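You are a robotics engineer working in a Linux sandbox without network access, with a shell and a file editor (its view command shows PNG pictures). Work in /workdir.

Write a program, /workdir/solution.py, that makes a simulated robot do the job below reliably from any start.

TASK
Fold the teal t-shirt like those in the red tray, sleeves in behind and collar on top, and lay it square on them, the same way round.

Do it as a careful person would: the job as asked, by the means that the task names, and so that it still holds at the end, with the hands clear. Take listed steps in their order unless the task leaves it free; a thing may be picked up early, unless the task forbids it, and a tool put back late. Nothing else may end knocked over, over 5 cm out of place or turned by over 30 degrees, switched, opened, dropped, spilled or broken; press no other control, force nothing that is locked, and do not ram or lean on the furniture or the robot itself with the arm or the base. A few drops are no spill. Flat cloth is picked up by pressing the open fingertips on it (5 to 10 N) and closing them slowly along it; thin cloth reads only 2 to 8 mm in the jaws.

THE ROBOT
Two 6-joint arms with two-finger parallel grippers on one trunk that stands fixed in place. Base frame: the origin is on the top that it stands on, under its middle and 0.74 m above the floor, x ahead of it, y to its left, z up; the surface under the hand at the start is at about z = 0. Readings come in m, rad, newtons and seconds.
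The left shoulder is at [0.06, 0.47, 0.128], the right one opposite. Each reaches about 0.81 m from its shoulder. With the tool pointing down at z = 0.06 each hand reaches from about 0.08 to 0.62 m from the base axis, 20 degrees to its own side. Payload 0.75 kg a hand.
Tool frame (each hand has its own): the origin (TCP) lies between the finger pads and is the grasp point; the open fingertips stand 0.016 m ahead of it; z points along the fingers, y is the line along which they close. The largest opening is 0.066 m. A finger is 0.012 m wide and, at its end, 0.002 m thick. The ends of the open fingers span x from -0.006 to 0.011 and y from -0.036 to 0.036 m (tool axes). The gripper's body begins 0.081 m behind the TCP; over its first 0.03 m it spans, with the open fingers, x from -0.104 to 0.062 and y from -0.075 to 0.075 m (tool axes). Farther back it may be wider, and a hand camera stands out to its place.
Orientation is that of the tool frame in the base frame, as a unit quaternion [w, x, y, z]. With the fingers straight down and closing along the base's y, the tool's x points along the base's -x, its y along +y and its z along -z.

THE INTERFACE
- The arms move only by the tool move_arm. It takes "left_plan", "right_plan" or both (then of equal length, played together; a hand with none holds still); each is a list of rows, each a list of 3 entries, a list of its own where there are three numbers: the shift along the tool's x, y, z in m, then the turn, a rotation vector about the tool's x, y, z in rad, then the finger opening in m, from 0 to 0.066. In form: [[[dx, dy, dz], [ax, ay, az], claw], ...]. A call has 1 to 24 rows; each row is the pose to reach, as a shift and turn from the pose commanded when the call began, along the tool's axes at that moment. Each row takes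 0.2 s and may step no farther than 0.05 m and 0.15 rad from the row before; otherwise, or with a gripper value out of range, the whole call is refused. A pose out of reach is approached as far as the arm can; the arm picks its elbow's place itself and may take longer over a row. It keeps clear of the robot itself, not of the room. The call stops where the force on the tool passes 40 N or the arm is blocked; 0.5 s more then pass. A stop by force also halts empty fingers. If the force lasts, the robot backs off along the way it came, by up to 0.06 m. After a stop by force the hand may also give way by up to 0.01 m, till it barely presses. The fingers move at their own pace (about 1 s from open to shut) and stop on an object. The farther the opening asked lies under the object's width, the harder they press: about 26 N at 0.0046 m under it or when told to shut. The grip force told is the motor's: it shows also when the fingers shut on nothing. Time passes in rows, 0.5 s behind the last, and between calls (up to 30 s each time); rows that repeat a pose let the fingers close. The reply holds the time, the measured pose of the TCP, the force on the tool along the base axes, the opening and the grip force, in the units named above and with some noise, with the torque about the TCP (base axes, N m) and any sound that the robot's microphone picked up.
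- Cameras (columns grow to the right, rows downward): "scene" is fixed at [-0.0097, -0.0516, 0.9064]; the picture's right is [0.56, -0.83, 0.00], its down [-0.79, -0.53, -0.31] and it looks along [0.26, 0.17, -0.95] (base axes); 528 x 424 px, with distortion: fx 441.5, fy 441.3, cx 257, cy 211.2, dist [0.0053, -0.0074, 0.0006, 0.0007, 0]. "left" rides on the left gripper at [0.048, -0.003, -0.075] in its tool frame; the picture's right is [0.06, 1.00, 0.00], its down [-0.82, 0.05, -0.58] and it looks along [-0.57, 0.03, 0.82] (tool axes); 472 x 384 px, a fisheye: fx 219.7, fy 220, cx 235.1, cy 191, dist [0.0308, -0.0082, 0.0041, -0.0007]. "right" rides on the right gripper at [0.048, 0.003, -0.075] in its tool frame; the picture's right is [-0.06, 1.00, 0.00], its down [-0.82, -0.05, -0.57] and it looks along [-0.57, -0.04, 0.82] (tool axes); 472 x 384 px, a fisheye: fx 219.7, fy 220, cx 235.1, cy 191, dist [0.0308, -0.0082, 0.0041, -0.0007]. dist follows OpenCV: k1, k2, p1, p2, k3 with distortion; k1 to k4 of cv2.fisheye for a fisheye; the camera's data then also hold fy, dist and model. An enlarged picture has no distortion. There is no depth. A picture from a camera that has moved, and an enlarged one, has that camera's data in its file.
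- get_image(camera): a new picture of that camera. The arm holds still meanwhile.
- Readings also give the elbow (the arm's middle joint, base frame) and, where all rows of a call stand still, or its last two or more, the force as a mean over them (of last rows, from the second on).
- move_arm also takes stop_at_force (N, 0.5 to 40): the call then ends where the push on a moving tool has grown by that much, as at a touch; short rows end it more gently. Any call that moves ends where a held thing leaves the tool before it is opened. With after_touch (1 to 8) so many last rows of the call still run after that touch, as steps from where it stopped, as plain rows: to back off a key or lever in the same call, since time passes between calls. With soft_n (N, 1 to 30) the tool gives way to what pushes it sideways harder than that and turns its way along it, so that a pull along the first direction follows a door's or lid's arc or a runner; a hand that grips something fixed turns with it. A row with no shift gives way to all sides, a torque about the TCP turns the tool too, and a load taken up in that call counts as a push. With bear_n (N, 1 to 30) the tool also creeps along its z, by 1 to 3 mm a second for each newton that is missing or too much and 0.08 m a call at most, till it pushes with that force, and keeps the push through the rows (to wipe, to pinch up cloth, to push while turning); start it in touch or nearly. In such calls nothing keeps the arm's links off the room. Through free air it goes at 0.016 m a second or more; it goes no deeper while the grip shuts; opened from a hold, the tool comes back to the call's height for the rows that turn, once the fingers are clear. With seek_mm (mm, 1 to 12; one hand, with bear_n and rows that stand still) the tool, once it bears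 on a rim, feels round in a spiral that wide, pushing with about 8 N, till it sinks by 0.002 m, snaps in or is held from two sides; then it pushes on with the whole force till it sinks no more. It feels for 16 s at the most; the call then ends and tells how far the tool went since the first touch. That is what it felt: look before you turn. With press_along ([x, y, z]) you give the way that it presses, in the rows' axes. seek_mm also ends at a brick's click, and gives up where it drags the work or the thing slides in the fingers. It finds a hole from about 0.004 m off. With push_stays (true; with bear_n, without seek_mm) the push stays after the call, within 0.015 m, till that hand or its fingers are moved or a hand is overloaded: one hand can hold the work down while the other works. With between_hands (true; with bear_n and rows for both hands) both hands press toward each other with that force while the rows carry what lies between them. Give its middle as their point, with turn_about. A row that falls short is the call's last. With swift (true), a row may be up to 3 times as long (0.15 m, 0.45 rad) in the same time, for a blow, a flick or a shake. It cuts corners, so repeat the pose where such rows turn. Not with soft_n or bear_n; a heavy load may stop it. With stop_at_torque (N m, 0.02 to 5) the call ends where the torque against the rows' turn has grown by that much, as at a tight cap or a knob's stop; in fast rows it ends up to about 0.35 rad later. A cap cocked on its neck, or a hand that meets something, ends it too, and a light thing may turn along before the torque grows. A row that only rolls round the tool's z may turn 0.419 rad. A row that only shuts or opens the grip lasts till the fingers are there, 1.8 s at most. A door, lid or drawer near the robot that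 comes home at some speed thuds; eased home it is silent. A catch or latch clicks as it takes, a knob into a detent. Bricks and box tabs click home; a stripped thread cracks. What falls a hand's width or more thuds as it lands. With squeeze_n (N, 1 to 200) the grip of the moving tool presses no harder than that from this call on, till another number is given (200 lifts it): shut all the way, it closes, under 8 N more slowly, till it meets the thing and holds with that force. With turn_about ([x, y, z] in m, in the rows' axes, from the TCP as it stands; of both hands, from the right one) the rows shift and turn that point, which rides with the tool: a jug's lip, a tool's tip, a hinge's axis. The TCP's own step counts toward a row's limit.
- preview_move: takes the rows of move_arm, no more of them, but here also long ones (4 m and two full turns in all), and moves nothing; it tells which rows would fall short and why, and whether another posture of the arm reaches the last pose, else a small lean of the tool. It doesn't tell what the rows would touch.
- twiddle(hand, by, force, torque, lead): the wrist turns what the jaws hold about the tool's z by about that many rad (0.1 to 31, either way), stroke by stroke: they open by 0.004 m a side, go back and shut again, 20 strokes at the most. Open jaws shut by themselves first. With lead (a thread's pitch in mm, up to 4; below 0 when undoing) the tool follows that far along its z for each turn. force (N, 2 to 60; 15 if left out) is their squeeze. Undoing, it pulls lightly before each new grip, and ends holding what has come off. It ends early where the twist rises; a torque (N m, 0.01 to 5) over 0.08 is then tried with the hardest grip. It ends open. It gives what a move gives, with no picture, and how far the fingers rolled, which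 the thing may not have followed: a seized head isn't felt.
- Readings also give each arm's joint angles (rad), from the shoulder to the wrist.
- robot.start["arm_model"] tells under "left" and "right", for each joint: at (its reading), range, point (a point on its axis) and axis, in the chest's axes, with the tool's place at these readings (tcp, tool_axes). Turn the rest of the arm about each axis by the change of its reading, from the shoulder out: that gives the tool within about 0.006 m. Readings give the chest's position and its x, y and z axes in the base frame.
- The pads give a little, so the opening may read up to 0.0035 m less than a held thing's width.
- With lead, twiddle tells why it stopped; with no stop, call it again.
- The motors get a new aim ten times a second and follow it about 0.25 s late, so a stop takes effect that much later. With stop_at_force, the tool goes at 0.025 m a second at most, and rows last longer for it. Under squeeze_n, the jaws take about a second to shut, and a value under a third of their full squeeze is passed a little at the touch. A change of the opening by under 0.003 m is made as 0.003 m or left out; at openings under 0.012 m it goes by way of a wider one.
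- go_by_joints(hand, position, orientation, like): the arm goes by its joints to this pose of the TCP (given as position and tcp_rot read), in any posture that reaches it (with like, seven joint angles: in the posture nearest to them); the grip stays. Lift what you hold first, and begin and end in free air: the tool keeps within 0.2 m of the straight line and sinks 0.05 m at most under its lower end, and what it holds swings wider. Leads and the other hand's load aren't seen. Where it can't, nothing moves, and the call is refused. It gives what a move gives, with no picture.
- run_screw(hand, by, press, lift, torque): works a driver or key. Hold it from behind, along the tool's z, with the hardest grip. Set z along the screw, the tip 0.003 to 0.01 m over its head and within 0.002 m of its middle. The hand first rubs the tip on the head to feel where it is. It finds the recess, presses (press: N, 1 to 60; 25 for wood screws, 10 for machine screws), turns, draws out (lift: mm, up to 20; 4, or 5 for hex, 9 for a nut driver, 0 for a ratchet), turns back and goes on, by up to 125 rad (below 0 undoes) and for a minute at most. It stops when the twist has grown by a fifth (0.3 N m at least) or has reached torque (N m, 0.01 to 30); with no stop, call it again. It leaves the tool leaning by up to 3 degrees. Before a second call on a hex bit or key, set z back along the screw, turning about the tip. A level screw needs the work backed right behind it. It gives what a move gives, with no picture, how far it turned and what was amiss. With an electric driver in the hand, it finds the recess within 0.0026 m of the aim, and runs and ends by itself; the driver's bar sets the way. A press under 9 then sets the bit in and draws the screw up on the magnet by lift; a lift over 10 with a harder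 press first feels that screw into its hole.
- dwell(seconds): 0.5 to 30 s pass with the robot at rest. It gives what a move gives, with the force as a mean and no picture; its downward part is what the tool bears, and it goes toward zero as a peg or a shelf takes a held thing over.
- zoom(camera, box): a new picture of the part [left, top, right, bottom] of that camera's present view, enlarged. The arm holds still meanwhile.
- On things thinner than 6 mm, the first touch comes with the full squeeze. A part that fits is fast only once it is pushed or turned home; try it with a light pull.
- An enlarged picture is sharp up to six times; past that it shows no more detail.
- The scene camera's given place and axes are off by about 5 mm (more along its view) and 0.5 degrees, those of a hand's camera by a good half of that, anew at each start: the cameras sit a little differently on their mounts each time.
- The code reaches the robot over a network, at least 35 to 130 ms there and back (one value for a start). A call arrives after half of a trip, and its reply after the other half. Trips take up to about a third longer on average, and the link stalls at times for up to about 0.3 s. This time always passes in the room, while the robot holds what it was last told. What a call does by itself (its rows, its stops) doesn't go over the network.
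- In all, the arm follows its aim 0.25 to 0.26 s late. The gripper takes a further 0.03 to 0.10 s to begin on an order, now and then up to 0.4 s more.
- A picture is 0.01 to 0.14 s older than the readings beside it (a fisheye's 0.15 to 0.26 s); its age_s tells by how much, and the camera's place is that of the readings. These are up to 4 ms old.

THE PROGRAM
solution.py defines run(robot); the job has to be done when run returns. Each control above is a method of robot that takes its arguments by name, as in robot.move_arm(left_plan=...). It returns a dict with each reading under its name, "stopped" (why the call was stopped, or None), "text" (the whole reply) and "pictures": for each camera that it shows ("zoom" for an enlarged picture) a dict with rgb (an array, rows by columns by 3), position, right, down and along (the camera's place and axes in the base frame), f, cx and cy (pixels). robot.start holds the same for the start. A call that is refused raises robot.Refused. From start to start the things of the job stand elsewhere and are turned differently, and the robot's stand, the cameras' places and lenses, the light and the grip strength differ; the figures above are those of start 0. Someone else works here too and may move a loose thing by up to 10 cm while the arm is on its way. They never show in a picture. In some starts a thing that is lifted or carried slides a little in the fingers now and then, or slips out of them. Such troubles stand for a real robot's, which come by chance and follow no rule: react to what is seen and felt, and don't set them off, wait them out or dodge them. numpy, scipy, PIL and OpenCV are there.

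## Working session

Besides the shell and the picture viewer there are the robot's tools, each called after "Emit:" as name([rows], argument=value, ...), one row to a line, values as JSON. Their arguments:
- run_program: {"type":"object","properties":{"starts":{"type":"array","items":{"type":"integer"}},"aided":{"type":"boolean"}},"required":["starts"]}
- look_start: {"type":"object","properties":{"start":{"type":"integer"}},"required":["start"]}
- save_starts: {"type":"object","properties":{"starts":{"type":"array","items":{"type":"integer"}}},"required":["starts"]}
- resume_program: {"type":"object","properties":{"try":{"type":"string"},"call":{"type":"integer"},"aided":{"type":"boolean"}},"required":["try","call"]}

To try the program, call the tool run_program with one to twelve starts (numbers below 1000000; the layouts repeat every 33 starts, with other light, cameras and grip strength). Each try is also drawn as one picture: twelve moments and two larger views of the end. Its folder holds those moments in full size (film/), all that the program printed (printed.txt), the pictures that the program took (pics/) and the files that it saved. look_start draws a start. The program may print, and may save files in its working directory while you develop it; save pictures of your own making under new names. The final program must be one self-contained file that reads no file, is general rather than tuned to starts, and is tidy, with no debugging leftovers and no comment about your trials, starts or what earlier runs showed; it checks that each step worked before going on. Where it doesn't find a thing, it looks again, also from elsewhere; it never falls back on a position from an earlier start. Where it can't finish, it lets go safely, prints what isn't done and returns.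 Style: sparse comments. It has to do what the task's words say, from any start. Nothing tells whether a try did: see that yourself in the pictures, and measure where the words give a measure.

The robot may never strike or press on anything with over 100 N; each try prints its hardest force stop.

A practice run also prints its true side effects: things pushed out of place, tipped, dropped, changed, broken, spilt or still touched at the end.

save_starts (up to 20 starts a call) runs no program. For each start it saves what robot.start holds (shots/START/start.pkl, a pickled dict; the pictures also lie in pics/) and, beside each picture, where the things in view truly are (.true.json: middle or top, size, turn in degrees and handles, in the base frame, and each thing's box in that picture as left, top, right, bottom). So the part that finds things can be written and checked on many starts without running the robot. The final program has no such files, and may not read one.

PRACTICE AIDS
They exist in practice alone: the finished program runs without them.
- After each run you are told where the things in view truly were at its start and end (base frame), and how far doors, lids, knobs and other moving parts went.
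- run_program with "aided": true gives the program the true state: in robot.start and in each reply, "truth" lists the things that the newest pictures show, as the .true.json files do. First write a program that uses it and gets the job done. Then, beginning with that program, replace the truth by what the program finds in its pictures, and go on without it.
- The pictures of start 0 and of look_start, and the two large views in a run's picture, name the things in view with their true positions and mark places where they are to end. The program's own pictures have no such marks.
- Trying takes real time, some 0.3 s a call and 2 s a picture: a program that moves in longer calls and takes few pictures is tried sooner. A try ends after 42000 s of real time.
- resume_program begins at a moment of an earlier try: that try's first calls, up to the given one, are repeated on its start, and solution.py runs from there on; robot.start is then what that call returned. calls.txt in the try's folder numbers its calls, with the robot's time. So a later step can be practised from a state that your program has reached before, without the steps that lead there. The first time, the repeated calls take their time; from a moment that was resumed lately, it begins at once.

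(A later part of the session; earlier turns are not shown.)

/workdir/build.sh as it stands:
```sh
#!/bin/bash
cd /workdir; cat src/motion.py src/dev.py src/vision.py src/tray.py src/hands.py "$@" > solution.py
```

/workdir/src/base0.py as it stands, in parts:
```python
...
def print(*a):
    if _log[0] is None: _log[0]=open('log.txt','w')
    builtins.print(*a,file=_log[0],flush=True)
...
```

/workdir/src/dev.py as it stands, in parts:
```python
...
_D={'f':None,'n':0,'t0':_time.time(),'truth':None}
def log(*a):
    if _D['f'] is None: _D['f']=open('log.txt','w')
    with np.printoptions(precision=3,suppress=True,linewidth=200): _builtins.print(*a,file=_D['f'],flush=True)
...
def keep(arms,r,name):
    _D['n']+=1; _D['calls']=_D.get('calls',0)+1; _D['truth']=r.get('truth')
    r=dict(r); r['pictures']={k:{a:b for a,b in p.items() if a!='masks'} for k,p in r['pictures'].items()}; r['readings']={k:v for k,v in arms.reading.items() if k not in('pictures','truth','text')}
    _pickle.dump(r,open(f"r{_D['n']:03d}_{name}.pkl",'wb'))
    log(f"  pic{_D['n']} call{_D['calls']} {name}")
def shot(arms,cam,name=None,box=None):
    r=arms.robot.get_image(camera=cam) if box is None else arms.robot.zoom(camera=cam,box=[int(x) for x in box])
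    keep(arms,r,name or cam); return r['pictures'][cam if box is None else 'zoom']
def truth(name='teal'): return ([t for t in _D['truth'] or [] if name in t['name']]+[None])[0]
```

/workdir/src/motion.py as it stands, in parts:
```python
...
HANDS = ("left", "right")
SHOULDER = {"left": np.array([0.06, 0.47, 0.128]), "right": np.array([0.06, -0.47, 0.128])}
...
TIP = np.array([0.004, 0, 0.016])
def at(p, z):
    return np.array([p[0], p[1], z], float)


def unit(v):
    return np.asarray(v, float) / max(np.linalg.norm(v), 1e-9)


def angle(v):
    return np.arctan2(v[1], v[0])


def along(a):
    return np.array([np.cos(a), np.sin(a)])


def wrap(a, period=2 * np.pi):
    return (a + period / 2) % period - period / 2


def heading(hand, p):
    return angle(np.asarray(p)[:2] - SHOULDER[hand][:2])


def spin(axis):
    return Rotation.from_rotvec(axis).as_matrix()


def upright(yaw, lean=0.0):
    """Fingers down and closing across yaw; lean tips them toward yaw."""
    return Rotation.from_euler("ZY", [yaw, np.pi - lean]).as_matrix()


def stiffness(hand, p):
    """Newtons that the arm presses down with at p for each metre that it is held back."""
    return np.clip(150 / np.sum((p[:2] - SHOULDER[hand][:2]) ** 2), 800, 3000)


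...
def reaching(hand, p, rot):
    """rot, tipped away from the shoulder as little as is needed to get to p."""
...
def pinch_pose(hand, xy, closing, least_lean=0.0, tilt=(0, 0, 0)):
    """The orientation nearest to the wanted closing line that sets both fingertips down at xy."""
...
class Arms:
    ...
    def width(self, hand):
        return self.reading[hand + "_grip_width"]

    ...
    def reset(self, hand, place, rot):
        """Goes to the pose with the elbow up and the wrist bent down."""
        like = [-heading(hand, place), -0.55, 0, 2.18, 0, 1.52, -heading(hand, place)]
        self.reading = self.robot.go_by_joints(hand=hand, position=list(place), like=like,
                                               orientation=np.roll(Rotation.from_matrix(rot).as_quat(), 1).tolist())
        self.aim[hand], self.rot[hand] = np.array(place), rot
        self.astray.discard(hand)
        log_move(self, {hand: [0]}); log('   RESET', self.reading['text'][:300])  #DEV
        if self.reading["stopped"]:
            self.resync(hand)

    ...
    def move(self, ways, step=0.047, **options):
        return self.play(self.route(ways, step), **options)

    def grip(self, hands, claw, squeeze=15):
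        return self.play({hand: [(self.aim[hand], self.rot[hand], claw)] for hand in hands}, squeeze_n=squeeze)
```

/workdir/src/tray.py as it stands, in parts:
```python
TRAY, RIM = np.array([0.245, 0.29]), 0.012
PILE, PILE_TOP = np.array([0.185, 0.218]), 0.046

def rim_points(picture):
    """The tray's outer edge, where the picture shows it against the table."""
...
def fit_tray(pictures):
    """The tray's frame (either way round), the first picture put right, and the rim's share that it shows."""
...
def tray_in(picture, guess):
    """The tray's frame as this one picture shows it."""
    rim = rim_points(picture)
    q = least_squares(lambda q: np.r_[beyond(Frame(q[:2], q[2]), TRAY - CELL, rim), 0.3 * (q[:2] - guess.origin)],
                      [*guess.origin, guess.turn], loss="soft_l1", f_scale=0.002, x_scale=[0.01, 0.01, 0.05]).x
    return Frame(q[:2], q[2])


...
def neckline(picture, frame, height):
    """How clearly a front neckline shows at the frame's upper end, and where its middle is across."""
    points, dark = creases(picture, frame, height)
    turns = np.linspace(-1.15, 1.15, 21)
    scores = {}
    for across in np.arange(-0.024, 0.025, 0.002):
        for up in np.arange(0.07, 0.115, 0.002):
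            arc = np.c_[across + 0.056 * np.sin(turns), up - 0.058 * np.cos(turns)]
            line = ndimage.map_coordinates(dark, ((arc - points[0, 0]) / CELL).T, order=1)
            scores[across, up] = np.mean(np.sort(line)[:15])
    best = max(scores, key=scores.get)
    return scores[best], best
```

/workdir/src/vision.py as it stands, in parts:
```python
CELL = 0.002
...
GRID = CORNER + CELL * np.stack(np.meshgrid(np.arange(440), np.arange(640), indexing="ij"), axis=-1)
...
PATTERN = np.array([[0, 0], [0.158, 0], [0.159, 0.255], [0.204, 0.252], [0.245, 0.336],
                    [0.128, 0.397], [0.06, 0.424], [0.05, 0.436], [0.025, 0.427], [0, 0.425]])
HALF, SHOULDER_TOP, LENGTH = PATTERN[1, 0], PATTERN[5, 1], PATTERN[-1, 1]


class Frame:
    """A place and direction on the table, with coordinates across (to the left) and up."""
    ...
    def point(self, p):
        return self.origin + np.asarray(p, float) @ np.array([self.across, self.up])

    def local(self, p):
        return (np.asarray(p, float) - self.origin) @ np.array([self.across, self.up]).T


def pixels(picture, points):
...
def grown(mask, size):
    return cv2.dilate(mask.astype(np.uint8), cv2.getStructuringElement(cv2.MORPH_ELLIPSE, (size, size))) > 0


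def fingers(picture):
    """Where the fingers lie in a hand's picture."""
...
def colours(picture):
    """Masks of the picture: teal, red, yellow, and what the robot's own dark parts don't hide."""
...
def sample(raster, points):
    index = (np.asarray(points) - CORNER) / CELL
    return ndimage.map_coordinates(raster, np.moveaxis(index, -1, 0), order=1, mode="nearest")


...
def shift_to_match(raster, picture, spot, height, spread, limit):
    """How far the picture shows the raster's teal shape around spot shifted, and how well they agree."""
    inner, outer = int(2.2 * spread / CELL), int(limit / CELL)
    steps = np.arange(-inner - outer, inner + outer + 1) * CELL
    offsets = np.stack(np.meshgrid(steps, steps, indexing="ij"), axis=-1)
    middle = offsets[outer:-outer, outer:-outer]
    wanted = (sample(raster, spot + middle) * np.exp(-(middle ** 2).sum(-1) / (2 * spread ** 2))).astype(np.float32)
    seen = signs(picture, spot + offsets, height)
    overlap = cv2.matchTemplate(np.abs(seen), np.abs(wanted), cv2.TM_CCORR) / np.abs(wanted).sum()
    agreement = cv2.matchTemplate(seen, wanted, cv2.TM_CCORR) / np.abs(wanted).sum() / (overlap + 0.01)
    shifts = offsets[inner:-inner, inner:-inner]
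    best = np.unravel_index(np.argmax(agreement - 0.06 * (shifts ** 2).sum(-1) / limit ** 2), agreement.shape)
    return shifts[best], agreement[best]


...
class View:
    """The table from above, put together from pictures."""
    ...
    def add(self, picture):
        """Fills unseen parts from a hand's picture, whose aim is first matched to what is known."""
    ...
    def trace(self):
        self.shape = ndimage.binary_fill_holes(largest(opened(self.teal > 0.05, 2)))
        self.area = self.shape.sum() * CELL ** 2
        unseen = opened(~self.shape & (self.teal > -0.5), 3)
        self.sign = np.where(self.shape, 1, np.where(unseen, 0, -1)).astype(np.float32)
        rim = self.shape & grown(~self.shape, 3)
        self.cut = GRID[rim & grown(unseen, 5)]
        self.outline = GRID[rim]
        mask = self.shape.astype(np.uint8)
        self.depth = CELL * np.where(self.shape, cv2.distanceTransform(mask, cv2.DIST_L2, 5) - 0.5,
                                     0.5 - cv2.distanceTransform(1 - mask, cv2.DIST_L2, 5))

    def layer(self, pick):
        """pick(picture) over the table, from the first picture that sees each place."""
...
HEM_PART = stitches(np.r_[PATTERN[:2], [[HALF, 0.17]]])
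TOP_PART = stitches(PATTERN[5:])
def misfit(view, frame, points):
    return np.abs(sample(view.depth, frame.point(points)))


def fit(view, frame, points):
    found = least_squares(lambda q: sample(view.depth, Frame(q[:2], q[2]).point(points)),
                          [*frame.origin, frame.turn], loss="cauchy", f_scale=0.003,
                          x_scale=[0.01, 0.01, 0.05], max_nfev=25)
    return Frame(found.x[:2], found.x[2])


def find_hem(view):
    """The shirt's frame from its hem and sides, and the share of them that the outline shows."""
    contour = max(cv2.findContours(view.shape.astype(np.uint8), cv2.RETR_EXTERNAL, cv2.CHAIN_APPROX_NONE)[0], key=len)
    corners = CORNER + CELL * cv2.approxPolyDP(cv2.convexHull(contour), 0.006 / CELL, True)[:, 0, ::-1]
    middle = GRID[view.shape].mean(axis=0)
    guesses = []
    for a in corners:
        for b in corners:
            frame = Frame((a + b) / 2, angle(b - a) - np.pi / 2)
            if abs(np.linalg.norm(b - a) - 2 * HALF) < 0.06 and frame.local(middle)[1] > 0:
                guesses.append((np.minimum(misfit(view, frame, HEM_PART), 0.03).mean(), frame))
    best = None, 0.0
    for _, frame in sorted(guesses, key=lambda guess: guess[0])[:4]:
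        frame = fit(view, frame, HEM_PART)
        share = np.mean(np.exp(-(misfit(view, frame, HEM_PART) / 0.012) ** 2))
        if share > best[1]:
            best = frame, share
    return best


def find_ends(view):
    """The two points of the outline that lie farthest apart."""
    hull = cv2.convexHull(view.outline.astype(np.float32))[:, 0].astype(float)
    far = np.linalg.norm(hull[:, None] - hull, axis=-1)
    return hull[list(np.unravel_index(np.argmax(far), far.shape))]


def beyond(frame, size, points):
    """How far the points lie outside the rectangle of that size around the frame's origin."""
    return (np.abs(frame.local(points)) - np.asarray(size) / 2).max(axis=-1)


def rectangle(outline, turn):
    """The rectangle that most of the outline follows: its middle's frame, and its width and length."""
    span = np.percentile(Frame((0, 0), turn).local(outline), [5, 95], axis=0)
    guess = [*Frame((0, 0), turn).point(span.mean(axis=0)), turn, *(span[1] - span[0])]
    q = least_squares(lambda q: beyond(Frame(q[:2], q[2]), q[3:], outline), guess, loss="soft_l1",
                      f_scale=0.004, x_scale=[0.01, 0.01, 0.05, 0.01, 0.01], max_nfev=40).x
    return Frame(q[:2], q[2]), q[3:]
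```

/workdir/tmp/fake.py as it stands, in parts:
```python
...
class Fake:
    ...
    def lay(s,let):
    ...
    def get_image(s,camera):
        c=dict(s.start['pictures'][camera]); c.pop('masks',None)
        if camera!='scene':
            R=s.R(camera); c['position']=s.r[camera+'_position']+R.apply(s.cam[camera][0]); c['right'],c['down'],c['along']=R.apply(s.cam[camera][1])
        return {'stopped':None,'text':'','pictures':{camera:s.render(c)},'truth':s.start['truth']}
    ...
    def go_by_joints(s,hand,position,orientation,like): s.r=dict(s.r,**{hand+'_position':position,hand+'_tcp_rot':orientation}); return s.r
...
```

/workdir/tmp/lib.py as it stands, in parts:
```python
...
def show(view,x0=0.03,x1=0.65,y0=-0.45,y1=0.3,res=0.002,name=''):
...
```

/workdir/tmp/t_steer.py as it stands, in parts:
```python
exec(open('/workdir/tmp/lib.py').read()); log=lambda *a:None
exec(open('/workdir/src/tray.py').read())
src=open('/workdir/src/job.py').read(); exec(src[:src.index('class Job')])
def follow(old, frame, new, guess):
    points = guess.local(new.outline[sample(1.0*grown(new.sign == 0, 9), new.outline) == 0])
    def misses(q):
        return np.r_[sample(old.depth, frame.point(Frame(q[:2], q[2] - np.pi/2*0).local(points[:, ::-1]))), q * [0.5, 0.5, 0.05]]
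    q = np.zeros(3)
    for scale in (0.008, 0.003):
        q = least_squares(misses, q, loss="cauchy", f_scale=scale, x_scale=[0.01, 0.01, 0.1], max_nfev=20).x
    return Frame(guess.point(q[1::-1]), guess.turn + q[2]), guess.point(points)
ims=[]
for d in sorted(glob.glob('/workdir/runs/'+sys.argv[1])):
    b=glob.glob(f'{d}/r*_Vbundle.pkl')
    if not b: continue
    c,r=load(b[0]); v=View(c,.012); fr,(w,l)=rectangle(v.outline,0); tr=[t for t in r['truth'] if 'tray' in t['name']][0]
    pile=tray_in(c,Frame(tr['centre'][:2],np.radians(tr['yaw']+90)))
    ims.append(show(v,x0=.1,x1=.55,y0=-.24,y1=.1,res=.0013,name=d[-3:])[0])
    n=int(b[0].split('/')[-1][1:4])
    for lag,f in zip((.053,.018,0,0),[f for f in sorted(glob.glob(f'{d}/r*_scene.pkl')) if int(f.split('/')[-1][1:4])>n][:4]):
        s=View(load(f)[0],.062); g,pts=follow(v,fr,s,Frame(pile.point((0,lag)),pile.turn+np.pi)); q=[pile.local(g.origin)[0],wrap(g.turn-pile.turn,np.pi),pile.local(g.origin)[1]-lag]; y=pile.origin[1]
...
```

```bash
cd /workdir && mkdir -p old/src019b && cp src/*.py old/src019b/ && python3 - <<'E'
import re
def sub(f,a,b):
    s=open(f).read(); assert s.count(a)==1,(f,a,s.count(a)); open(f,'w').write(s.replace(a,b))
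sub('src/motion.py','''        self.reading = self.robot.go_by_joints(hand=hand, position=list(place), like=like,
                                               orientation=np.roll(Rotation.from_matrix(rot).as_quat(), 1).tolist())
''','''        try:
            self.reading = self.robot.go_by_joints(hand=hand, position=list(place), like=like,
                                                   orientation=np.roll(Rotation.from_matrix(rot).as_quat(), 1).tolist())
        except self.robot.Refused:
            return
''')
sub('src/vision.py','HALF, SHOULDER_TOP, LENGTH = PATTERN[1, 0], PATTERN[5, 1], PATTERN[-1, 1]\n','HALF, LENGTH = PATTERN[1, 0], PATTERN[-1, 1]\nCORNERS = np.array([[1, 1], [1, -1], [-1, -1], [-1, 1]]) / 2\n')
s=open('src/vision.py').read(); s=re.sub(r'\bCORNER\b','GRID_START',s); open('src/vision.py','w').write(s)
sub('src/vision.py','''    """How far the picture shows the raster's teal shape around spot shifted, and how well they agree."""''','''    """How far the picture shows the raster's teal shape around spot shifted; None if they don't agree."""''')
sub('src/vision.py','''    return shifts[best], agreement[best]
''','''    log('  aim', spot, shifts[best], round(float(agreement[best]), 2), round(float(overlap[best]), 2))  #DEV
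    if overlap[best] < 0.15:
        return np.zeros(2)
    return shifts[best] if agreement[best] > 0.55 else None
''')
sub('src/vision.py','''        self.area = self.shape.sum() * CELL ** 2
''','''        self.cloth = GRID[self.shape]
        self.area = len(self.cloth) * CELL ** 2
''')
sub('src/vision.py','''    middle = GRID[view.shape].mean(axis=0)
''','''    middle = view.cloth.mean(axis=0)
''')
sub('src/vision.py','''def find_hem(view):''','''def follow(old, frame, new, guess):
    """Where the frame on the old view's cloth lies in the new view, and the share of the outline that bears it out."""
    points = new.outline[sample(1.0 * grown(new.sign == 0, 9), new.outline) == 0]

    def moved(q):
        return Frame(guess.point(q[:2]), guess.turn + q[2])

    def misses(q):
        return np.r_[sample(old.depth, frame.point(moved(q).local(points))), q * [0.5, 0.5, 0.05]]

    q = np.zeros(3)
    for scale in (0.008, 0.003):
        q = least_squares(misses, q, loss="cauchy", f_scale=scale, x_scale=[0.01, 0.01, 0.1], max_nfev=20).x
    return moved(q), np.sum(np.abs(misses(q)[:-3]) < 0.004) / len(old.outline)


def find_hem(view):''')
sub('src/tray.py','PILE, PILE_TOP = np.array([0.185, 0.218]), 0.046','PILE, PILE_TOP = np.array([0.189, 0.225]), 0.046')
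E
cat > src/hands.py <<'E'


SIDE = {"left": 1, "right": -1}
PARK = {"left": (0.25, 0.48, 0.2), "right": (0.25, -0.52, 0.2)}
LOOKOUTS = np.array([[0.34, 0.3], [0.25, -0.25], [0.36, 0.0], [0.42, -0.3], [0.2, 0.15]])


class Setback(Exception):
    """A step went wrong, and the work has to begin again."""


class Missed(Setback):
    """The fingers did not get the cloth, and the step can be tried again."""


def nearer(p):
    return "left" if p[1] > 0 else "right"


class Hands(Arms):
    doubted = False

    def picture(self, camera):
        reply = self.robot.get_image(camera=camera)
        picture = dict(reply["pictures"][camera])
        if camera in HANDS:
            picture["opening"] = self.width(camera)
        keep(self, dict(reply, pictures={camera: picture}), camera)  #DEV
        return picture

    def go(self, ways, step=0.047):
        if not self.move(ways, step):
            raise Setback("an arm was stopped on its way")

    def rise(self, hand, height):
        return at(self.aim[hand], max(self.aim[hand][2], height)), None, None

    def park(self, hands=HANDS):
        for hand in self.astray & set(hands):
            self.astray.discard(hand)
            self.move({hand: [self.rise(hand, 0.22)]})
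            self.reset(hand, PARK[hand], upright(0))
        away = [hand for hand in hands if np.linalg.norm(self.aim[hand] - PARK[hand]) > 0.02]
        if away:
            self.move({hand: [self.rise(hand, 0.13), (PARK[hand], upright(0), None)] for hand in away})

    def peer(self, spot, height=0.3):
        """A picture from the nearer hand's camera, looking down on spot past the fingers."""
        hand = nearer(spot)
        self.park([other for other in HANDS if other != hand])
        yaw = heading(hand, spot)
        place = at(spot - 0.01 * along(yaw), height)
        rot = reaching(hand, place, upright(yaw))
        place[:2] -= height * rot[:2, 2] / -rot[2, 2] * 0.6
        self.move({hand: [self.rise(hand, 0.15), (place, upright(yaw), 0.066)]})
        return self.picture(hand)

    def survey(self, height):
        """The whole shirt from above; the hands' cameras add what the scene camera doesn't show."""
        self.park()
        view, lookouts = View(self.picture("scene"), height), list(LOOKOUTS)
        while view.area < 0.003:
            if not lookouts:
                raise Setback("the teal shirt was not found")
            view = View(self.peer(lookouts.pop(0)), height)
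        for _ in range(3):
            if len(view.cut) < 8:
                break
            spot = view.cut[np.argmin(np.linalg.norm(view.cut - view.cut.mean(axis=0), axis=1))]
            view.add(self.peer(spot + 0.03 * unit(spot - view.cloth.mean(axis=0))))
        return view

    def pinch(self, view, spots, opening, floor=0.0, clear=0.08, lean=0.0, tilt=(0, 0, 0)):
        """Pinches the cloth at each hand's (spot, closing line); gives how far the hands saw the spots shifted."""
        rots = {hand: pinch_pose(hand, *spots[hand], lean, tilt) for hand in spots}
        if any(rot is None for rot in rots.values()):
            raise Missed("the cloth is out of reach")
        self.park([hand for hand in HANDS if hand not in spots])
        tips = {hand: spots[hand][0] for hand in spots}

        def tcp(hand, height):
            return at(tips[hand], floor + height) - rots[hand] @ TIP

        def press(hands):
            give = {hand: min(0.008, 10 / stiffness(hand, tips[hand])) for hand in hands}
            self.move({hand: [(tcp(hand, 0.012), None, None), (tcp(hand, 0.003 - give[hand]), None, None)]
                       for hand in hands}, step=0.015)
            eased = {}
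            for hand in hands:
                held, force = self.place(hand)[2] - self.aim[hand][2], np.linalg.norm(self.force(hand))
                if force > 25 and held > 0:
                    eased[hand] = held * (1 - 13 / force)
                elif not -0.0015 < held - give[hand] < 8 / stiffness(hand, tips[hand]):
                    eased[hand] = held - give[hand] - 0.001
            if eased:
                self.move({hand: [(self.aim[hand] + [0, 0, rise], None, None)] for hand, rise in eased.items()})
            self.grip(hands, 0.0)

        if not self.move({hand: [self.rise(hand, floor + clear + 0.02), (tcp(hand, clear), rots[hand], opening),
                                 (tcp(hand, 0.022 + 2 * (view.height - floor)), None, None)] for hand in spots}):
            raise Missed("an arm was stopped on its way to the cloth")
        shifts = {hand: shift_to_match(view.sign, self.picture(hand), tips[hand], view.height, 0.022, 0.036)
                  for hand in spots}
        self.doubted = not self.doubted and any(shift is None for shift in shifts.values())
        if self.doubted:
            raise Missed("the cloth is not where it was seen")
        for hand in spots:
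            shifts[hand] = np.zeros(2) if shifts[hand] is None else shifts[hand]
            # The soft joints trail sideways as they did on the way, and give outward under the press.
            out, lag = along(heading(hand, tips[hand])), (self.place(hand) - self.aim[hand])[:2]
            tips[hand] = tips[hand] + shifts[hand] - 0.6 * (lag - out * (lag @ out)) - 0.004 * out
        press(spots)
        empty = [hand for hand in spots if not self.holding([hand])]
        if empty:
            self.move({hand: [(tcp(hand, 0.02), rots[hand], None)] for hand in empty})
            self.grip(empty, min(opening + 0.008, 0.066))
            for hand in empty:
                around = view.cloth - spots[hand][0]
                tips[hand] = tips[hand] + 0.008 * unit(around[np.linalg.norm(around, axis=1) < 0.035].sum(axis=0))
            press(empty)
        if not self.holding(spots):
            raise Missed("the fingers shut on nothing")
        log('  got', *[self.reached(hand) - spots[hand][0] - shifts[hand] for hand in spots])  #DEV
        return np.mean(list(shifts.values()), axis=0)

    def holding(self, hands):
        return all(self.width(hand) > 0.0008 and self.reading[hand + "_grip_force"] > 4 for hand in hands)

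    def tip(self, hand):
        return self.aim[hand] + self.rot[hand] @ TIP

    def reached(self, hand):
        return (self.place(hand) + self.facing(hand) @ TIP)[:2]

    def gap(self):
        return np.linalg.norm(self.reached("left") - self.reached("right"))

    def carry(self, ways, step=0.047):
        """Moves the fingertips through (place, orientation); tells whether they got there with the cloth."""
        rows = {}
        for hand, way in ways.items():
            rot, rows[hand] = self.rot[hand], []
            for place, turn in way:
                rot = rot if turn is None else turn
                rows[hand].append((place - reaching(hand, place - rot @ TIP, rot) @ TIP, rot, None))
        return self.move(rows, step) and self.holding(ways)

    def grasp_line(self):
        """The direction in which the two hands' line faces, and each hand's yaw against it."""
        facing = angle(self.tip("left") - self.tip("right")) - np.pi / 2
        return wrap(facing), {hand: angle(self.rot[hand][:, 1]) - np.pi / 2 - facing for hand in HANDS}

    def tow(self, gap, yaws, way, lean=0.0, step=0.047):
        """Carries the cloth with the hands a gap apart through (middle, height, facing, tilt)."""
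        ways = {hand: [] for hand in HANDS}
        for hand in HANDS:
            ahead = heading(hand, self.aim[hand])
            yaw = ahead + wrap(self.grasp_line()[0] + yaws[hand] - ahead) - self.grasp_line()[0]
            for middle, height, facing, tilt in way:
                across = along(facing + np.pi / 2)
                place = middle + SIDE[hand] * gap / 2 * across
                ahead = heading(hand, place)
                rot = upright(np.clip(facing + yaw, ahead - 2.3, ahead + 2.3), lean)
                ways[hand].append((at(place, height), spin(tilt * at(across, 0)) @ rot))
        if not self.carry(ways, step):
            raise Setback("the cloth slipped or an arm was stopped")

    def release(self, hands, opening=0.024):
        """Opens the fingers and draws them out of the cloth."""
        self.grip(hands, opening)
        self.move({hand: [(self.aim[hand] - 0.04 * self.rot[hand][:, 2], None, None)] for hand in hands}, step=0.025)
E
cat > src/job.py <<'E'


FOLD = 0.092
RIM_GRIP = np.array([0.08, 0.142])
INWARD, INWARD_LEAN = {"left": -np.pi / 2, "right": np.pi / 2}, 0.42
ON_PILE = PILE_TOP + 0.016
PATIENCE, LAST_START = 750, 1100


def by_side(first, second, leftward=(0, 1)):
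    """Deals two things, each beginning with a place, to the left and the right hand."""
    return dict(zip(HANDS, sorted((first, second), key=lambda thing: -thing[0] @ leftward)))


def arc(start, end, rise, low):
    return [(at(start + (end - start) * (1 - np.cos(t)) / 2, low * t / np.pi + rise * np.sin(t)), None)
            for t in np.linspace(0, np.pi, 9)[1:]]


def over(frame, *way):
    """A way for both hands along the frame's middle line, from (up, height) or (up, height, tilt)."""
    return [(frame.point((0, up)), height, wrap(frame.turn, np.pi), sum(tilt)) for up, height, *tilt in way]


def side_edge(view, frame, side, up):
    return side * frame.local(view.edge(frame.point((0, up)), side * frame.across))[0]


def midway(view, frame, ups):
    return np.mean([view.edge(frame.point((0, up)), side * frame.across) for up in ups for side in (1, -1)], axis=0)


def middle_line(view, low, high):
    """The frame at the hem that runs through both places on the cloth."""
    line = Frame(low, angle(high - low))
    hem = [line.local(view.edge(line.point((across, 0)), -line.up))[1] for across in np.arange(-2, 3) * 0.02]
    return Frame(line.point((0, np.median(hem))), line.turn)


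def find_neck(view, frame):
    points = TOP_PART[np.abs(TOP_PART[:, 0]) < 0.07]
    found = least_squares(lambda q: np.r_[sample(view.depth, frame.point(points + q)), 0.3 * q], [0.0, 0.0],
                          loss="soft_l1", f_scale=0.003, x_scale=0.01)
    return frame.point(found.x + [0, LENGTH])


def loose_hem(view, frame, side):
    """How far up to take this side of the hem; None if it is turned in."""
    return next((up for up in (0.06, 0.03) if side_edge(view, frame, side, up) > FOLD + 0.025), None)


def loose_sleeve(view, frame, side):
    """How far up to take this sleeve, or what else still stands out on its side; None if all is turned in."""
    points = frame.local(view.cloth) * [side, 1]
    points = points[(points[:, 1] > 0.1) & (points[:, 1] < 0.39)]
    widest = points[:, 0].max()
    if widest > HALF:
        return np.clip(points[points[:, 0] > widest - 0.03, 1].mean() - 0.02, 0.255, 0.3)
    return min(points[points[:, 0] > widest - 0.01, 1].mean(), 0.36) if widest > FOLD + 0.036 else None


def near_foot(frame):
    return np.linalg.norm(frame.origin - SHOULDER[nearer(frame.origin)][:2]) < 0.295


class Job(Hands):
    tray = home = lay = None
    side = 1

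    def expect(self, fine, complaint):
        """Begins again over a flaw while there is time for that."""
        if not fine:
            if self.reading["time_s"] < PATIENCE:
                raise Setback(complaint)
            print("Not as it should be:", complaint)

    def find_tray(self):
        """Finds the tray anew, with its frame pointing to the pile's collars."""
        self.park()
        scene, spots = self.picture("scene"), list(LOOKOUTS)
        rim = rim_points(scene)
        if self.tray is not None:
            spots.insert(0, self.tray.origin)
        elif len(rim) > 60:
            spots.insert(0, np.array(cv2.minAreaRect(rim.astype(np.float32))[0]))
        for spot in spots:
            for _ in range(2):
                frame, picture, share = fit_tray([self.peer(spot, 0.35), scene])
                if frame is None:
                    break
                expected = (self.tray is not None and np.linalg.norm(frame.origin - self.tray.origin) < 0.06
                            and abs(wrap(frame.turn - self.tray.turn, np.pi)) < 0.4)
                if share > (0.25 if expected else 0.5):
                    ends = [frame, Frame(frame.origin, frame.turn + np.pi)]
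                    self.tray = max(ends, key=lambda end: neckline(picture, end, PILE_TOP)
                                    if self.tray is None else end.up @ self.tray.up)
                    terr(self.tray)  #DEV
                    return
                spot = frame.origin
        raise Setback("the red tray was not found")

    def stroke(self, place, turn):
        """Takes the tray by the rim at its collar end, slides its middle to place and turns it."""
        tray, hand = self.tray, nearer(self.tray.origin)
        goal, way = Frame(place, tray.turn + turn), tray.local(place) + [turn * RIM_GRIP[1], 0]

        def awkward(p):
            room = min(np.linalg.norm(frame.point(p) - SHOULDER[hand][:2]) for frame in (tray, goal))
            return abs(p[0] * (way[1] + abs(way[0]) / 2) - p[1] * way[0]) + 2 * max(0.18 - room, 0)

        spot = min(RIM_GRIP, RIM_GRIP * [-1, 1], key=awkward)
        rot, first = pinch_pose(hand, tray.point(spot), tray.up), heading(hand, tray.point(spot))
        if rot is None:
            raise Setback("the tray's rim is out of reach")
        if abs(wrap(angle(rot[:, 1]) - np.pi / 2 - first) + turn - wrap(heading(hand, goal.point(spot)) - first)) > 2.5:
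            rot = rot @ spin([0, 0, np.pi])

        def pose(share, height, claw=None):
            frame = Frame(tray.origin + share * (place - tray.origin), tray.turn + share * turn)
            turned_rot = spin([0, 0, share * turn]) @ rot
            return at(frame.point(spot), height) - turned_rot @ TIP, turned_rot, claw

        self.park([other for other in HANDS if other != hand])
        if not self.move({hand: [self.rise(hand, 0.13), pose(0, 0.14, 0.032), pose(0, 0.09)]}):
            return
        rim = tray.local(rim_points(self.picture(hand))) - spot
        rim = rim[(np.abs(rim) < [0.04, 0.03]).all(axis=1), 1] - (TRAY[1] / 2 - spot[1])
        log('  rim', spot, place, round(turn, 2), len(rim), np.median(rim) if len(rim) else None)  #DEV
        if len(rim) < 12 or abs(np.median(rim)) > 0.018:
            return
        spot = spot + [0, 0.6 * np.median(rim)]
        self.home = self.home or tray
        if self.move({hand: [pose(0, 0.03), pose(0, 0.001)]}, step=0.03):
            self.move({hand: [(self.place(hand) + [0, 0, 0.001], None, None)]})
            self.grip([hand], 0.0, 200)
            if self.holding([hand]) and self.move({hand: [pose(i / 4, 0.006) for i in range(5)]}, step=0.025):
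                self.tray = goal
        self.release([hand], 0.018)

    def slide_tray(self, goal, slack):
        """Slides the tray to goal; it is turned only where its corners stay clear of the arm's foot."""
        for _ in range(14):
            turn = wrap(goal.turn - self.tray.turn)
            if np.linalg.norm(goal.origin - self.tray.origin) < slack and abs(turn) < 7 * slack:
                return
            wide = abs(turn) > (0.25 if near_foot(goal) and self.tray.up[0] > 0 else 0.7)
            limit = 0.3 if near_foot(self.tray) and wide else 1.15
            self.stroke(np.array([0.36, self.side * 0.26]) if wide else goal.origin,
                        np.clip(turn + np.clip(turn / 3, -0.08, 0.08), -limit, limit))
            self.find_tray()
        raise Setback("the tray could not be slid into place")

    def make_room(self):
        if (self.side * self.tray.point(TRAY * CORNERS)[:, 1]).min() < 0.165 or self.tray.up[0] > -0.7:
            self.slide_tray(Frame((np.clip(self.tray.origin[0], 0.34, 0.38), self.side * 0.35), np.pi), 0.035)

    def put_tray_back(self):
        if self.home is not None:
            away = unit(self.home.origin - SHOULDER[nearer(self.home.origin)][:2]) * near_foot(self.home)
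            self.slide_tray(Frame(self.home.origin + 0.012 * away, self.home.turn), 0.024)

    def string_out(self, hand):
        """Lays what hangs from one hand down in a line toward the robot."""
        y = self.lay.origin[1] + SIDE[hand] * 0.03
        here, rot = self.tip(hand), upright(heading(hand, (0.3, y)))
        self.carry({hand: [(at(here, max(here[2], 0.38)), None)] + [
            (np.array([x, y, z]), rot) for x, z in ((0.46, 0.44), (0.43, 0.33), (0.3, 0.15), (0.17, 0.015))]})
        self.release([hand], 0.04)

    def let_go(self):
        """Sets down what is still held and clears the hands."""
        shut = [hand for hand in HANDS if self.claw[hand] == 0]
        bearer = [hand for hand in shut if self.holding([hand]) and self.tip(hand)[2] > 0.1
                  and hand not in self.astray][:1]
        others = [hand for hand in shut if hand not in bearer]
        if others:
            self.release(others, 0.04)
        self.park([hand for hand in HANDS if hand not in bearer])
        for hand in bearer:
            self.string_out(hand)

    def draw_out(self):
        """Lifts the shirt with one hand from wherever it lies, on the table or on the pile, and strings it out."""
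        view = self.survey(0.008)
        raised = beyond(self.tray, TRAY, view.cloth.mean(axis=0)) < 0
        if raised:
            view = self.survey(ON_PILE)
        room = -beyond(self.tray, PILE, GRID) if raised else beyond(self.tray, TRAY, GRID)
        spots = GRID[(view.depth > 0.02) & (room > 0.03) & (beyond(Frame((0.32, 0), 0), (0.8, 0.36), GRID) < 0)]
        if not len(spots):
            raise Setback("the shirt lies out of reach")
        spot = spots[np.argmax(np.linalg.norm(spots - view.cloth.mean(axis=0), axis=1))]
        hand = nearer(spot)
        self.pinch(view, {hand: (spot, along(heading(hand, spot) + np.pi / 2))}, 0.04, PILE_TOP * raised, 0.13)
        self.string_out(hand)

    def spread(self, view, ends):
        """Lifts the shirt by two ends, draws it taut and lays it away from the robot."""
        spots = []
        for end in ends:
            inward = unit(view.cloth[np.linalg.norm(view.cloth - end, axis=1) < 0.04].mean(axis=0) - end)
            spots.append((end + 0.024 * inward, along(angle(inward) + np.pi / 2)))
        if beyond(self.tray, TRAY, np.array([spot for spot, _ in spots])).min() < 0.01:
            raise Missed("the cloth lies on the tray")
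        self.pinch(view, by_side(*spots), 0.04, clear=0.13, lean=0.15)
        gap, yaws = min(np.linalg.norm(spots[0][0] - spots[1][0]), 0.44), dict.fromkeys(HANDS, 0.0)
        self.tow(gap, yaws, over(self.lay, (0.18, 0.2), (0.09, 0.4)))
        fault(self, 'slip1')  #DEV
        while gap < 0.425:
            gap += 0.04 if gap < 0.37 else 0.02
            self.tow(gap, yaws, over(self.lay, (0.09, 0.4)))
            if np.linalg.norm(self.aim["left"] - self.aim["right"]) \
                    - np.linalg.norm(self.place("left") - self.place("right")) > 0.019:
                break
        self.tow(gap - 0.015, yaws, over(self.lay, (0.085, 0.35), (0.12, 0.28), (0.2, 0.18), (0.375, 0.014)))
        self.release(HANDS, 0.04)

    def lay_by_hem(self, view, frame, way, leftward):
        """Hangs the shirt by the corners of its hem and lays it down along the way."""
        outline, spots = frame.local(view.outline), []
        for side in (1, -1):
            corner = outline[np.argmax(outline @ [side, -1])]
            up = frame.local(view.edge(frame.point((corner[0] - side * 0.02, 0.05)), -frame.up))[1] + 0.008
            spots.append((frame.point((side * (side_edge(view, frame, side, up + 0.02) - 0.01), up)), frame.across))
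        self.pinch(view, by_side(*spots, leftward), 0.032, lean=-0.3 if frame.origin[0] < 0.12 else 0)
        facing, yaws = self.grasp_line()
        if V.get('fault') == 'slip2': self.tow(2 * HALF - 0.034, yaws, [(frame.point((0, 0.14)), 0.2, facing, 0)] + way[:1]); fault(self, 'slip2')  #DEV
        self.tow(2 * HALF - 0.034, yaws, [(frame.point((0, 0.14)), 0.2, facing, 0)] + way)
        self.release(HANDS)

    def flatten(self):
        """Brings the shirt flat and face down with its hem toward the robot; gives the view and its frame."""
        lengthwise = over(self.lay, (0.32, 0.475), (0.45, 0.445), (0.41, 0.345), (0.25, 0.155),
                          (0.09, 0.035, 0.15), (0.008, 0.008, 0.3))
        turned_over = [(np.array([0.31, -self.side * y]), z, self.side * np.pi / 2, 0) for y, z in (
            (0.05, 0.475), (0.19, 0.44), (0.19, 0.3), (0.11, 0.14), (0.02, 0.04), (-0.04, 0.008))]
        last, misses = None, 0
        for _ in range(12):
            view = self.survey(0.004 if last else 0.008)
            frame, share = find_hem(view)
            seen(self, view, 's', 'hem', share)  #DEV
            try:
                if misses == 2:
                    self.draw_out()
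                    last = None
                elif share < 0.7 and last == "spread":
                    # What hung lowest is a corner of the shirt.
                    low = view.outline[np.argmin(view.outline @ self.lay.up)]
                    self.spread(view, (low, view.outline[np.argmax(np.linalg.norm(view.outline - low, axis=1))]))
                elif share < 0.7:
                    self.spread(view, find_ends(view))
                    last = "spread"
                else:
                    whole = fit(view, frame, np.r_[HEM_PART, TOP_PART])
                    flat = np.percentile(misfit(view, whole, TOP_PART), 70) < 0.012 and whole.up @ self.lay.up > 0.97
                    motif = view.layer(lambda picture: colours(picture)["yellow"])[view.depth > 0.03].sum() * CELL ** 2
                    log('flat', np.percentile(misfit(view, whole, TOP_PART), 70), 'sun', motif, whole.origin, whole.turn)  #DEV
                    face_up = flat and motif > 0.0004
                    if flat and not face_up and np.linalg.norm(whole.origin - self.lay.origin) < 0.04:
                        return view, whole
                    self.lay_by_hem(view, frame, turned_over if face_up else lengthwise,
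                                    (self.side, 0) if last == "turned over" else (0, 1))
                    last = "turned over" if face_up else "laid"
                misses = 0
            except Missed as e:
                log('MISSED', e)  #DEV
                misses = (misses + 1) % 3
                self.let_go()
        raise Setback("the shirt could not be laid flat")

    def turn_in(self, view, frame, side, up):
        """Takes the side's edge at that height and turns it over the fold line."""
        hand, edge = HANDS[::side][0], side_edge(view, frame, side, up)
        bite, slant = (0.03, 0.01) if up > 0.2 else (0.024, 0.0)
        start = frame.point((side * (edge - bite / 2 + 0.004), up))
        end = frame.point((side * (2 * FOLD - edge + 0.016), up + slant))
        shift = self.pinch(view, {hand: (start, frame.across)}, bite + 0.008)
        self.carry({hand: arc(self.tip(hand)[:2], end + shift, 0.33 * np.linalg.norm(end - start), 0.016)}, step=0.035)
        log('  pull', side, np.array([edge, up]), frame.local(end), frame.local(self.reached(hand) - shift), self.holding([hand]))  #DEV
        self.release([hand], 0.02)

    def fold_down(self, view, strip):
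        """Lifts the shoulders, which draws the strip out, and lays them just beyond the hem."""
        across = np.clip(min(side_edge(view, strip, side, 0.38) for side in (1, -1)) - 0.014, 0.058, 0.075)
        tops = [strip.local(view.edge(strip.point((side * across, 0.35)), strip.up))[1] for side in (1, -1)]
        top, slant = np.mean(tops) - 0.012, np.clip((tops[0] - tops[1]) / 2, -0.008, 0.008)
        spots = [(strip.point((side * across, top + side * slant)), strip.up) for side in (1, -1)]
        shift = self.pinch(view, by_side(*spots), 0.044, lean=INWARD_LEAN, tilt=0.06 * at(strip.across, 0))
        gap, line = self.gap() + 0.002, Frame(strip.origin + shift, strip.turn)
        self.tow(gap, INWARD, over(line, (top + 0.005, 0.05, 0.06), (top + 0.02, 0.19)), INWARD_LEAN, 0.035)
        lifted, panel = View(self.picture("scene"), 0.006), Frame(strip.point((0, 0.115)), strip.turn)
        if not np.any(beyond(Frame(strip.point((0, 0.17)), strip.turn), (0.24, 0.16), lifted.cut) < 0):
            hem = strip.local(lifted.edge(strip.point((0, 0.22)), -strip.up))[1]
            if abs(hem - 0.12) > 0.06:
                raise Setback("the strip did not follow its shoulders")
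            panel = middle_line(lifted, midway(lifted, strip, (hem + 0.025, hem + 0.05)),
                                midway(lifted, strip, (hem + 0.12, hem + 0.15)))
        log('drag', 'tops', np.array(tops), 'gap', gap, 'panel', strip.local(panel.origin), wrap(panel.turn - strip.turn))  #DEV
        line = Frame(panel.point((0, -0.025)) + shift, panel.turn)
        self.tow(gap, INWARD, over(line, (0.23, 0.19), (0.12, 0.145), (0.035, 0.075, -0.3), (0, 0.028, -0.3)),
                 INWARD_LEAN, 0.04)
        self.release(HANDS, 0.03)

    def fold(self, view, frame):
        """Turns in the corners of the hem, then the sleeves, and folds the strip in half."""
        for _ in range(8):
            if sample(view.depth, frame.point([(0, 0.06), (0, 0.2), (0, 0.37)])).min() < 0.025:
                raise Setback("the shirt no longer lies straight")
            pulls = {side: loose_hem(view, frame, side) for side in (1, -1)}
            if not any(pulls.values()):
                frame = middle_line(view, midway(view, frame, (0.03, 0.06, 0.09)), find_neck(view, frame))
                pulls = {side: loose_sleeve(view, frame, side) for side in (1, -1)}
            edges(view, frame)  #DEV
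            try:
                if not any(pulls.values()):
                    halves = [side_edge(view, frame, side, up) for side in (1, -1) for up in np.arange(0.03, 0.37, 0.03)]
                    self.expect(min(halves) > FOLD - 0.026, "a side is turned in too far")
                    fault(self, 'strip')  #DEV
                    return self.fold_down(view, frame)
                for side, up in pulls.items():
                    if up:
                        self.turn_in(view, frame, side, up)
                view = self.survey(0.006)
            except Missed as e:
                log('MISSED', e)  #DEV
                self.let_go()
                old, view = view, self.survey(0.006)
                moved = view.cloth.mean(axis=0) - old.cloth.mean(axis=0)
                frame = follow(old, frame, view, Frame(frame.origin + moved, frame.turn))[0]
            seen(self, view, 'f')  #DEV
        raise Setback("the sides would not stay turned in")

    def draw_onto_pile(self, view):
        """Draws the bundle onto the pile by its fold; its open end trails all the way, which keeps it shut."""
        bundle, (_, length) = rectangle(view.outline, self.lay.turn)
        spots = [(view.edge(bundle.point((across, 0)), bundle.up) - 0.008 * bundle.up, bundle.up)
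                 for across in (0.068, -0.068)]
        shift = self.pinch(view, by_side(*spots), 0.04, lean=INWARD_LEAN)
        gap, pile = self.gap() + 0.002, tray_in(view.pictures[0], self.tray)
        line = Frame(pile.origin + shift, pile.turn)
        self.tow(gap, INWARD, over(bundle, (length / 2 - 0.03, 0.07), (length / 2 - 0.125, 0.125))
                 + over(Frame(line.origin + [0, self.side * 0.03], line.turn), (0.17, 0.14)), INWARD_LEAN, 0.035)
        fault(self, 'slip3')  #DEV
        self.tow(gap, INWARD, over(line, (0.08, 0.185), (0.02, 0.17), (-0.045, 0.09)), INWARD_LEAN, 0.03)
        for to_go, up, height in ((0.053, -0.08, 0.031), (0.018, -0.098, 0.024)):
            guess = Frame(pile.point((0, to_go)), pile.turn + np.pi)
            now, share = follow(view, bundle, View(self.picture("scene"), ON_PILE), guess)
            aside, skew = np.clip(pile.local(now.origin)[0], -0.03, 0.03), np.clip(now.turn - guess.turn, -0.15, 0.15)
            log('  steer', up, pile.local(now.origin) - [0, to_go], round(np.degrees(skew), 1), 'share', round(share, 2))  #DEV
            if share > 0.15:
                line = Frame(line.point((-aside, 0)), line.turn - 0.7 * skew)
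            self.tow(gap, INWARD, over(line, (up, PILE_TOP + height)), INWARD_LEAN, 0.02)
        self.release(HANDS, 0.03)

    def stack(self):
        """Checks the folded shirt, brings the tray next to it and lays it on the pile."""
        view = self.survey(0.012)
        bundle, size = rectangle(view.outline, self.lay.turn)
        stray = beyond(bundle, size, view.outline)
        seen(self, view, 'folded', 'bundle', bundle.origin, np.degrees(bundle.turn).round(1), size, stray.max().round(3), stray.min().round(3), stray.std().round(4))  #DEV
        self.expect(np.abs(size - PILE).max() < 0.026 and stray.max() < 0.02 and stray.std() < 0.01,
                    "the folded shirt is not square")
        fault(self, 'bundle')  #DEV
        self.find_tray()
        self.slide_tray(Frame((0.36, self.side * ((self.side * view.outline[:, 1]).max() + 0.165)), np.pi), 0.025)
        for _ in range(3):
            try:
                view = self.survey(0.012)
                seen(self, view, 'bundle')  #DEV
                return self.draw_onto_pile(view)
            except Missed as e:
                log('MISSED', e)  #DEV
                self.let_go()
        raise Setback("the folded shirt could not be picked up")

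    def inspect(self):
        view = self.survey(ON_PILE)
        pile = tray_in(view.pictures[0], self.tray)
        shirt, size = rectangle(view.outline, pile.turn)
        off = np.abs(pile.local(shirt.point(size * CORNERS)) - PILE * CORNERS).max()
        seen(self, view, 'pile', 'INSPECT', pile.local(shirt.origin), np.degrees(wrap(shirt.turn - pile.turn)).round(1), size, 'off', off.round(3), 'out', beyond(shirt, size, view.outline).max().round(3)); final(self)  #DEV
        fault(self, 'pile')  #DEV
        self.expect(off < 0.032 and beyond(shirt, size, view.outline).max() < 0.022,
                    "the shirt does not lie square on the pile")

    def fold_and_stack(self):
        self.find_tray()
        self.side = SIDE[nearer(self.tray.origin)]
        self.lay = Frame((0.08, -self.side * 0.085), 0)
        for attempt in range(6):
            try:
                if attempt:
                    self.find_tray()
                    if np.mean(beyond(self.tray, TRAY, self.survey(0.008).cloth) < 0) > 0.05:
                        self.draw_out()
                self.make_room()
                self.fold(*self.flatten())
                self.stack()
                return self.inspect()
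            except Setback as setback:
                log('SETBACK', setback, self.reading['time_s'], self.reading['stopped'])  #DEV
                print("Setback:", setback)
                self.let_go()
                if self.reading["time_s"] > V.get('limit', LAST_START):
                    break
        raise Setback("the shirt is not folded and stacked")


def run(robot):
    job = Job(robot)
    begin(job)  #DEV
    for step in (job.fold_and_stack, job.put_tray_back):
        try:
            step()
        except (Setback, robot.Refused, ValueError, cv2.error) as trouble:
            log('GAVE UP', __import__('traceback').format_exc())  #DEV
            print("Not done:", trouble)
            job.let_go()
    job.park()
    if job.tray: final(job)  #DEV
E
python3 - <<'E'
def sub(f,a,b):
    s=open(f).read(); assert s.count(a)==1,(f,a,s.count(a)); open(f,'w').write(s.replace(a,b))
sub('/workdir/src/tray.py','''    """How clearly a front neckline shows at the frame's upper end, and where its middle is across."""''','''    """How clearly a front neckline shows at the frame's upper end."""''')
sub('/workdir/src/tray.py','''    scores = {}
''','''    best = 0.0
''')
sub('/workdir/src/tray.py','''            scores[across, up] = np.mean(np.sort(line)[:15])
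    best = max(scores, key=scores.get)
    return scores[best], best''','''            best = max(best, np.mean(np.sort(line)[:15]))
    return best''')
E
cat > exp/common3.py <<'E'

V={}
def terr(fr):
    t=truth('tray')
    if t: log('  TRAY err',1000*(fr.origin-t['centre'][:2]),np.degrees(wrap(fr.turn-np.radians(t['yaw']+90))).round(1),t['centre'],t['yaw'])
def seen(A,view,name,*a):
    log('LOOK',name,round(view.area,4),len(view.pictures),*a,{k:v for k,v in (truth() or {}).items() if k in('top_z','lies_open')}); keep(A,{'pictures':{'scene':{k:v for k,v in view.pictures[0].items() if k!='masks'}},'truth':_D['truth']},'V'+name); _D['calls']-=1
def final(A):
    A.park(); c=shot(A,'scene','end'); u,v=pixels(c,np.array([at(A.tray.point(p),z) for p in TRAY/2*[[1,1],[1,-1],[-1,1],[-1,-1]] for z in(0,.07)]))
    box=[max(u.min()-12,0),max(v.min()-12,0),min(u.max()+12,527),min(v.max()+12,423)]
    if box[2]-box[0]>60 and box[3]-box[1]>60: shot(A,'scene','Zend',box)
LAY={0: (0.205, 0.037), 1: (0.224, -0.034), 2: (0.281, -0.073), 3: (0.356, -0.089), 4: (0.323, -0.081), 5: (0.417, -0.047), 6: (0.416, 0.083), 7: (0.22, 0.065), 8: (0.415, 0.014), 9: (0.257, -0.011), 10: (0.356, -0.061), 11: (0.376, -0.08), 12: (0.357, -0.087), 13: (0.326, -0.056), 14: (0.303, 0.013), 15: (0.225, 0.056), 16: (0.374, -0.125), 17: (0.306, -0.056), 18: (0.285, 0.036), 19: (0.293, -0.123), 20: (0.332, -0.044), 21: (0.22, -0.035), 22: (0.366, -0.098), 23: (0.351, 0.033), 24: (0.298, -0.092), 25: (0.323, -0.047), 26: (0.283, -0.013), 27: (0.32, -0.018), 28: (0.324, 0.049), 29: (0.348, -0.016), 30: (0.269, 0.011), 31: (0.434, -0.06), 32: (0.29, 0.013)}
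def begin(A):
    V.clear(); T=_D['truth']=A.robot.start.get('truth')
    if T and TABLE:
        k=min(LAY,key=lambda k:np.hypot(LAY[k][0]-T[0]['centre'][0],LAY[k][1]-T[0]['centre'][1])); V.update(TABLE.get(k,{})); log('layout',k,V)
def fault(A,name):
    if V.get('fault')==name:
        V['fault']=None; log('FAULT',name)
        if name.startswith('slip'): A.grip([V.get('hand','right')],0.02)
        raise Setback('injected '+name)
def edges(view,frame):
    for s in (1,-1): log('  edges', s, np.array([side_edge(view, frame, s, up) for up in (0.025, 0.06, 0.12, 0.2, 0.29, 0.34, 0.38)]))
E
cat > exp/e14.py <<'E'
TABLE={2:dict(fault='strip',limit=300),8:dict(fault='pile',limit=300),12:dict(fault='slip1',limit=300)}
E
./build.sh src/job.py exp/common3.py exp/e14.py && time python3 tmp/fake.py 0 7 15 1 2 8 12 26 28
```

```text
0 ok 382 short: [] 0 roll (np.float64(2.87), 'right', [0.17, 0.17, 0.44], 135) bend (np.float64(0.23), 'left', [0.41, -0.01, 0.14], 304)
7 ok 376 short: [] 0 roll (np.float64(3.14), 'right', [0.26, -0.23, 0.15], 38) bend (np.float64(0.12), 'left', [0.4, 0.01, 0.15], 309)
15 ok 389 short: [] 0 roll (np.float64(3.13), 'right', [0.26, -0.23, 0.15], 37) bend (np.float64(0.16), 'left', [0.4, 0.02, 0.15], 308)
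1 ok 223 short: [] 0 roll (np.float64(1.41), 'left', [0.14, -0.04, 0.12], 86) bend (np.float64(0.27), 'right', [0.41, -0.01, 0.14], 199)
Setback: injected strip
2 ok 319 short: [] 0 roll (np.float64(1.41), 'left', [0.15, -0.04, 0.12], 181) bend (np.float64(0.15), 'right', [0.4, -0.03, 0.15], 294)
Setback: injected pile
Setback: the shirt could not be laid flat
Not done: the shirt is not folded and stacked
8 ok 511 short: [] 0 roll (np.float64(3.12), 'right', [0.13, -0.28, 0.14], 292) bend (np.float64(0.28), 'right', [0.4, -0.0, 0.14], 189)
Setback: injected slip1
12 ok 255 short: [] 0 roll (np.float64(1.41), 'left', [0.15, -0.04, 0.12], 117) bend (np.float64(0.22), 'right', [0.41, -0.0, 0.14], 230)
26 ok 238 short: [] 0 roll (np.float64(1.39), 'left', [0.15, -0.02, 0.05], 88) bend (np.float64(0.2), 'right', [0.4, -0.04, 0.15], 215)
28 ok 217 short: [] 0 roll (np.float64(2.19), 'left', [0.34, 0.51, 0.11], 210) bend (np.float64(0.08), 'right', [0.39, -0.06, 0.15], 191)
real	1m18.859s
user	1m16.720s
sys	0m10.364s
```

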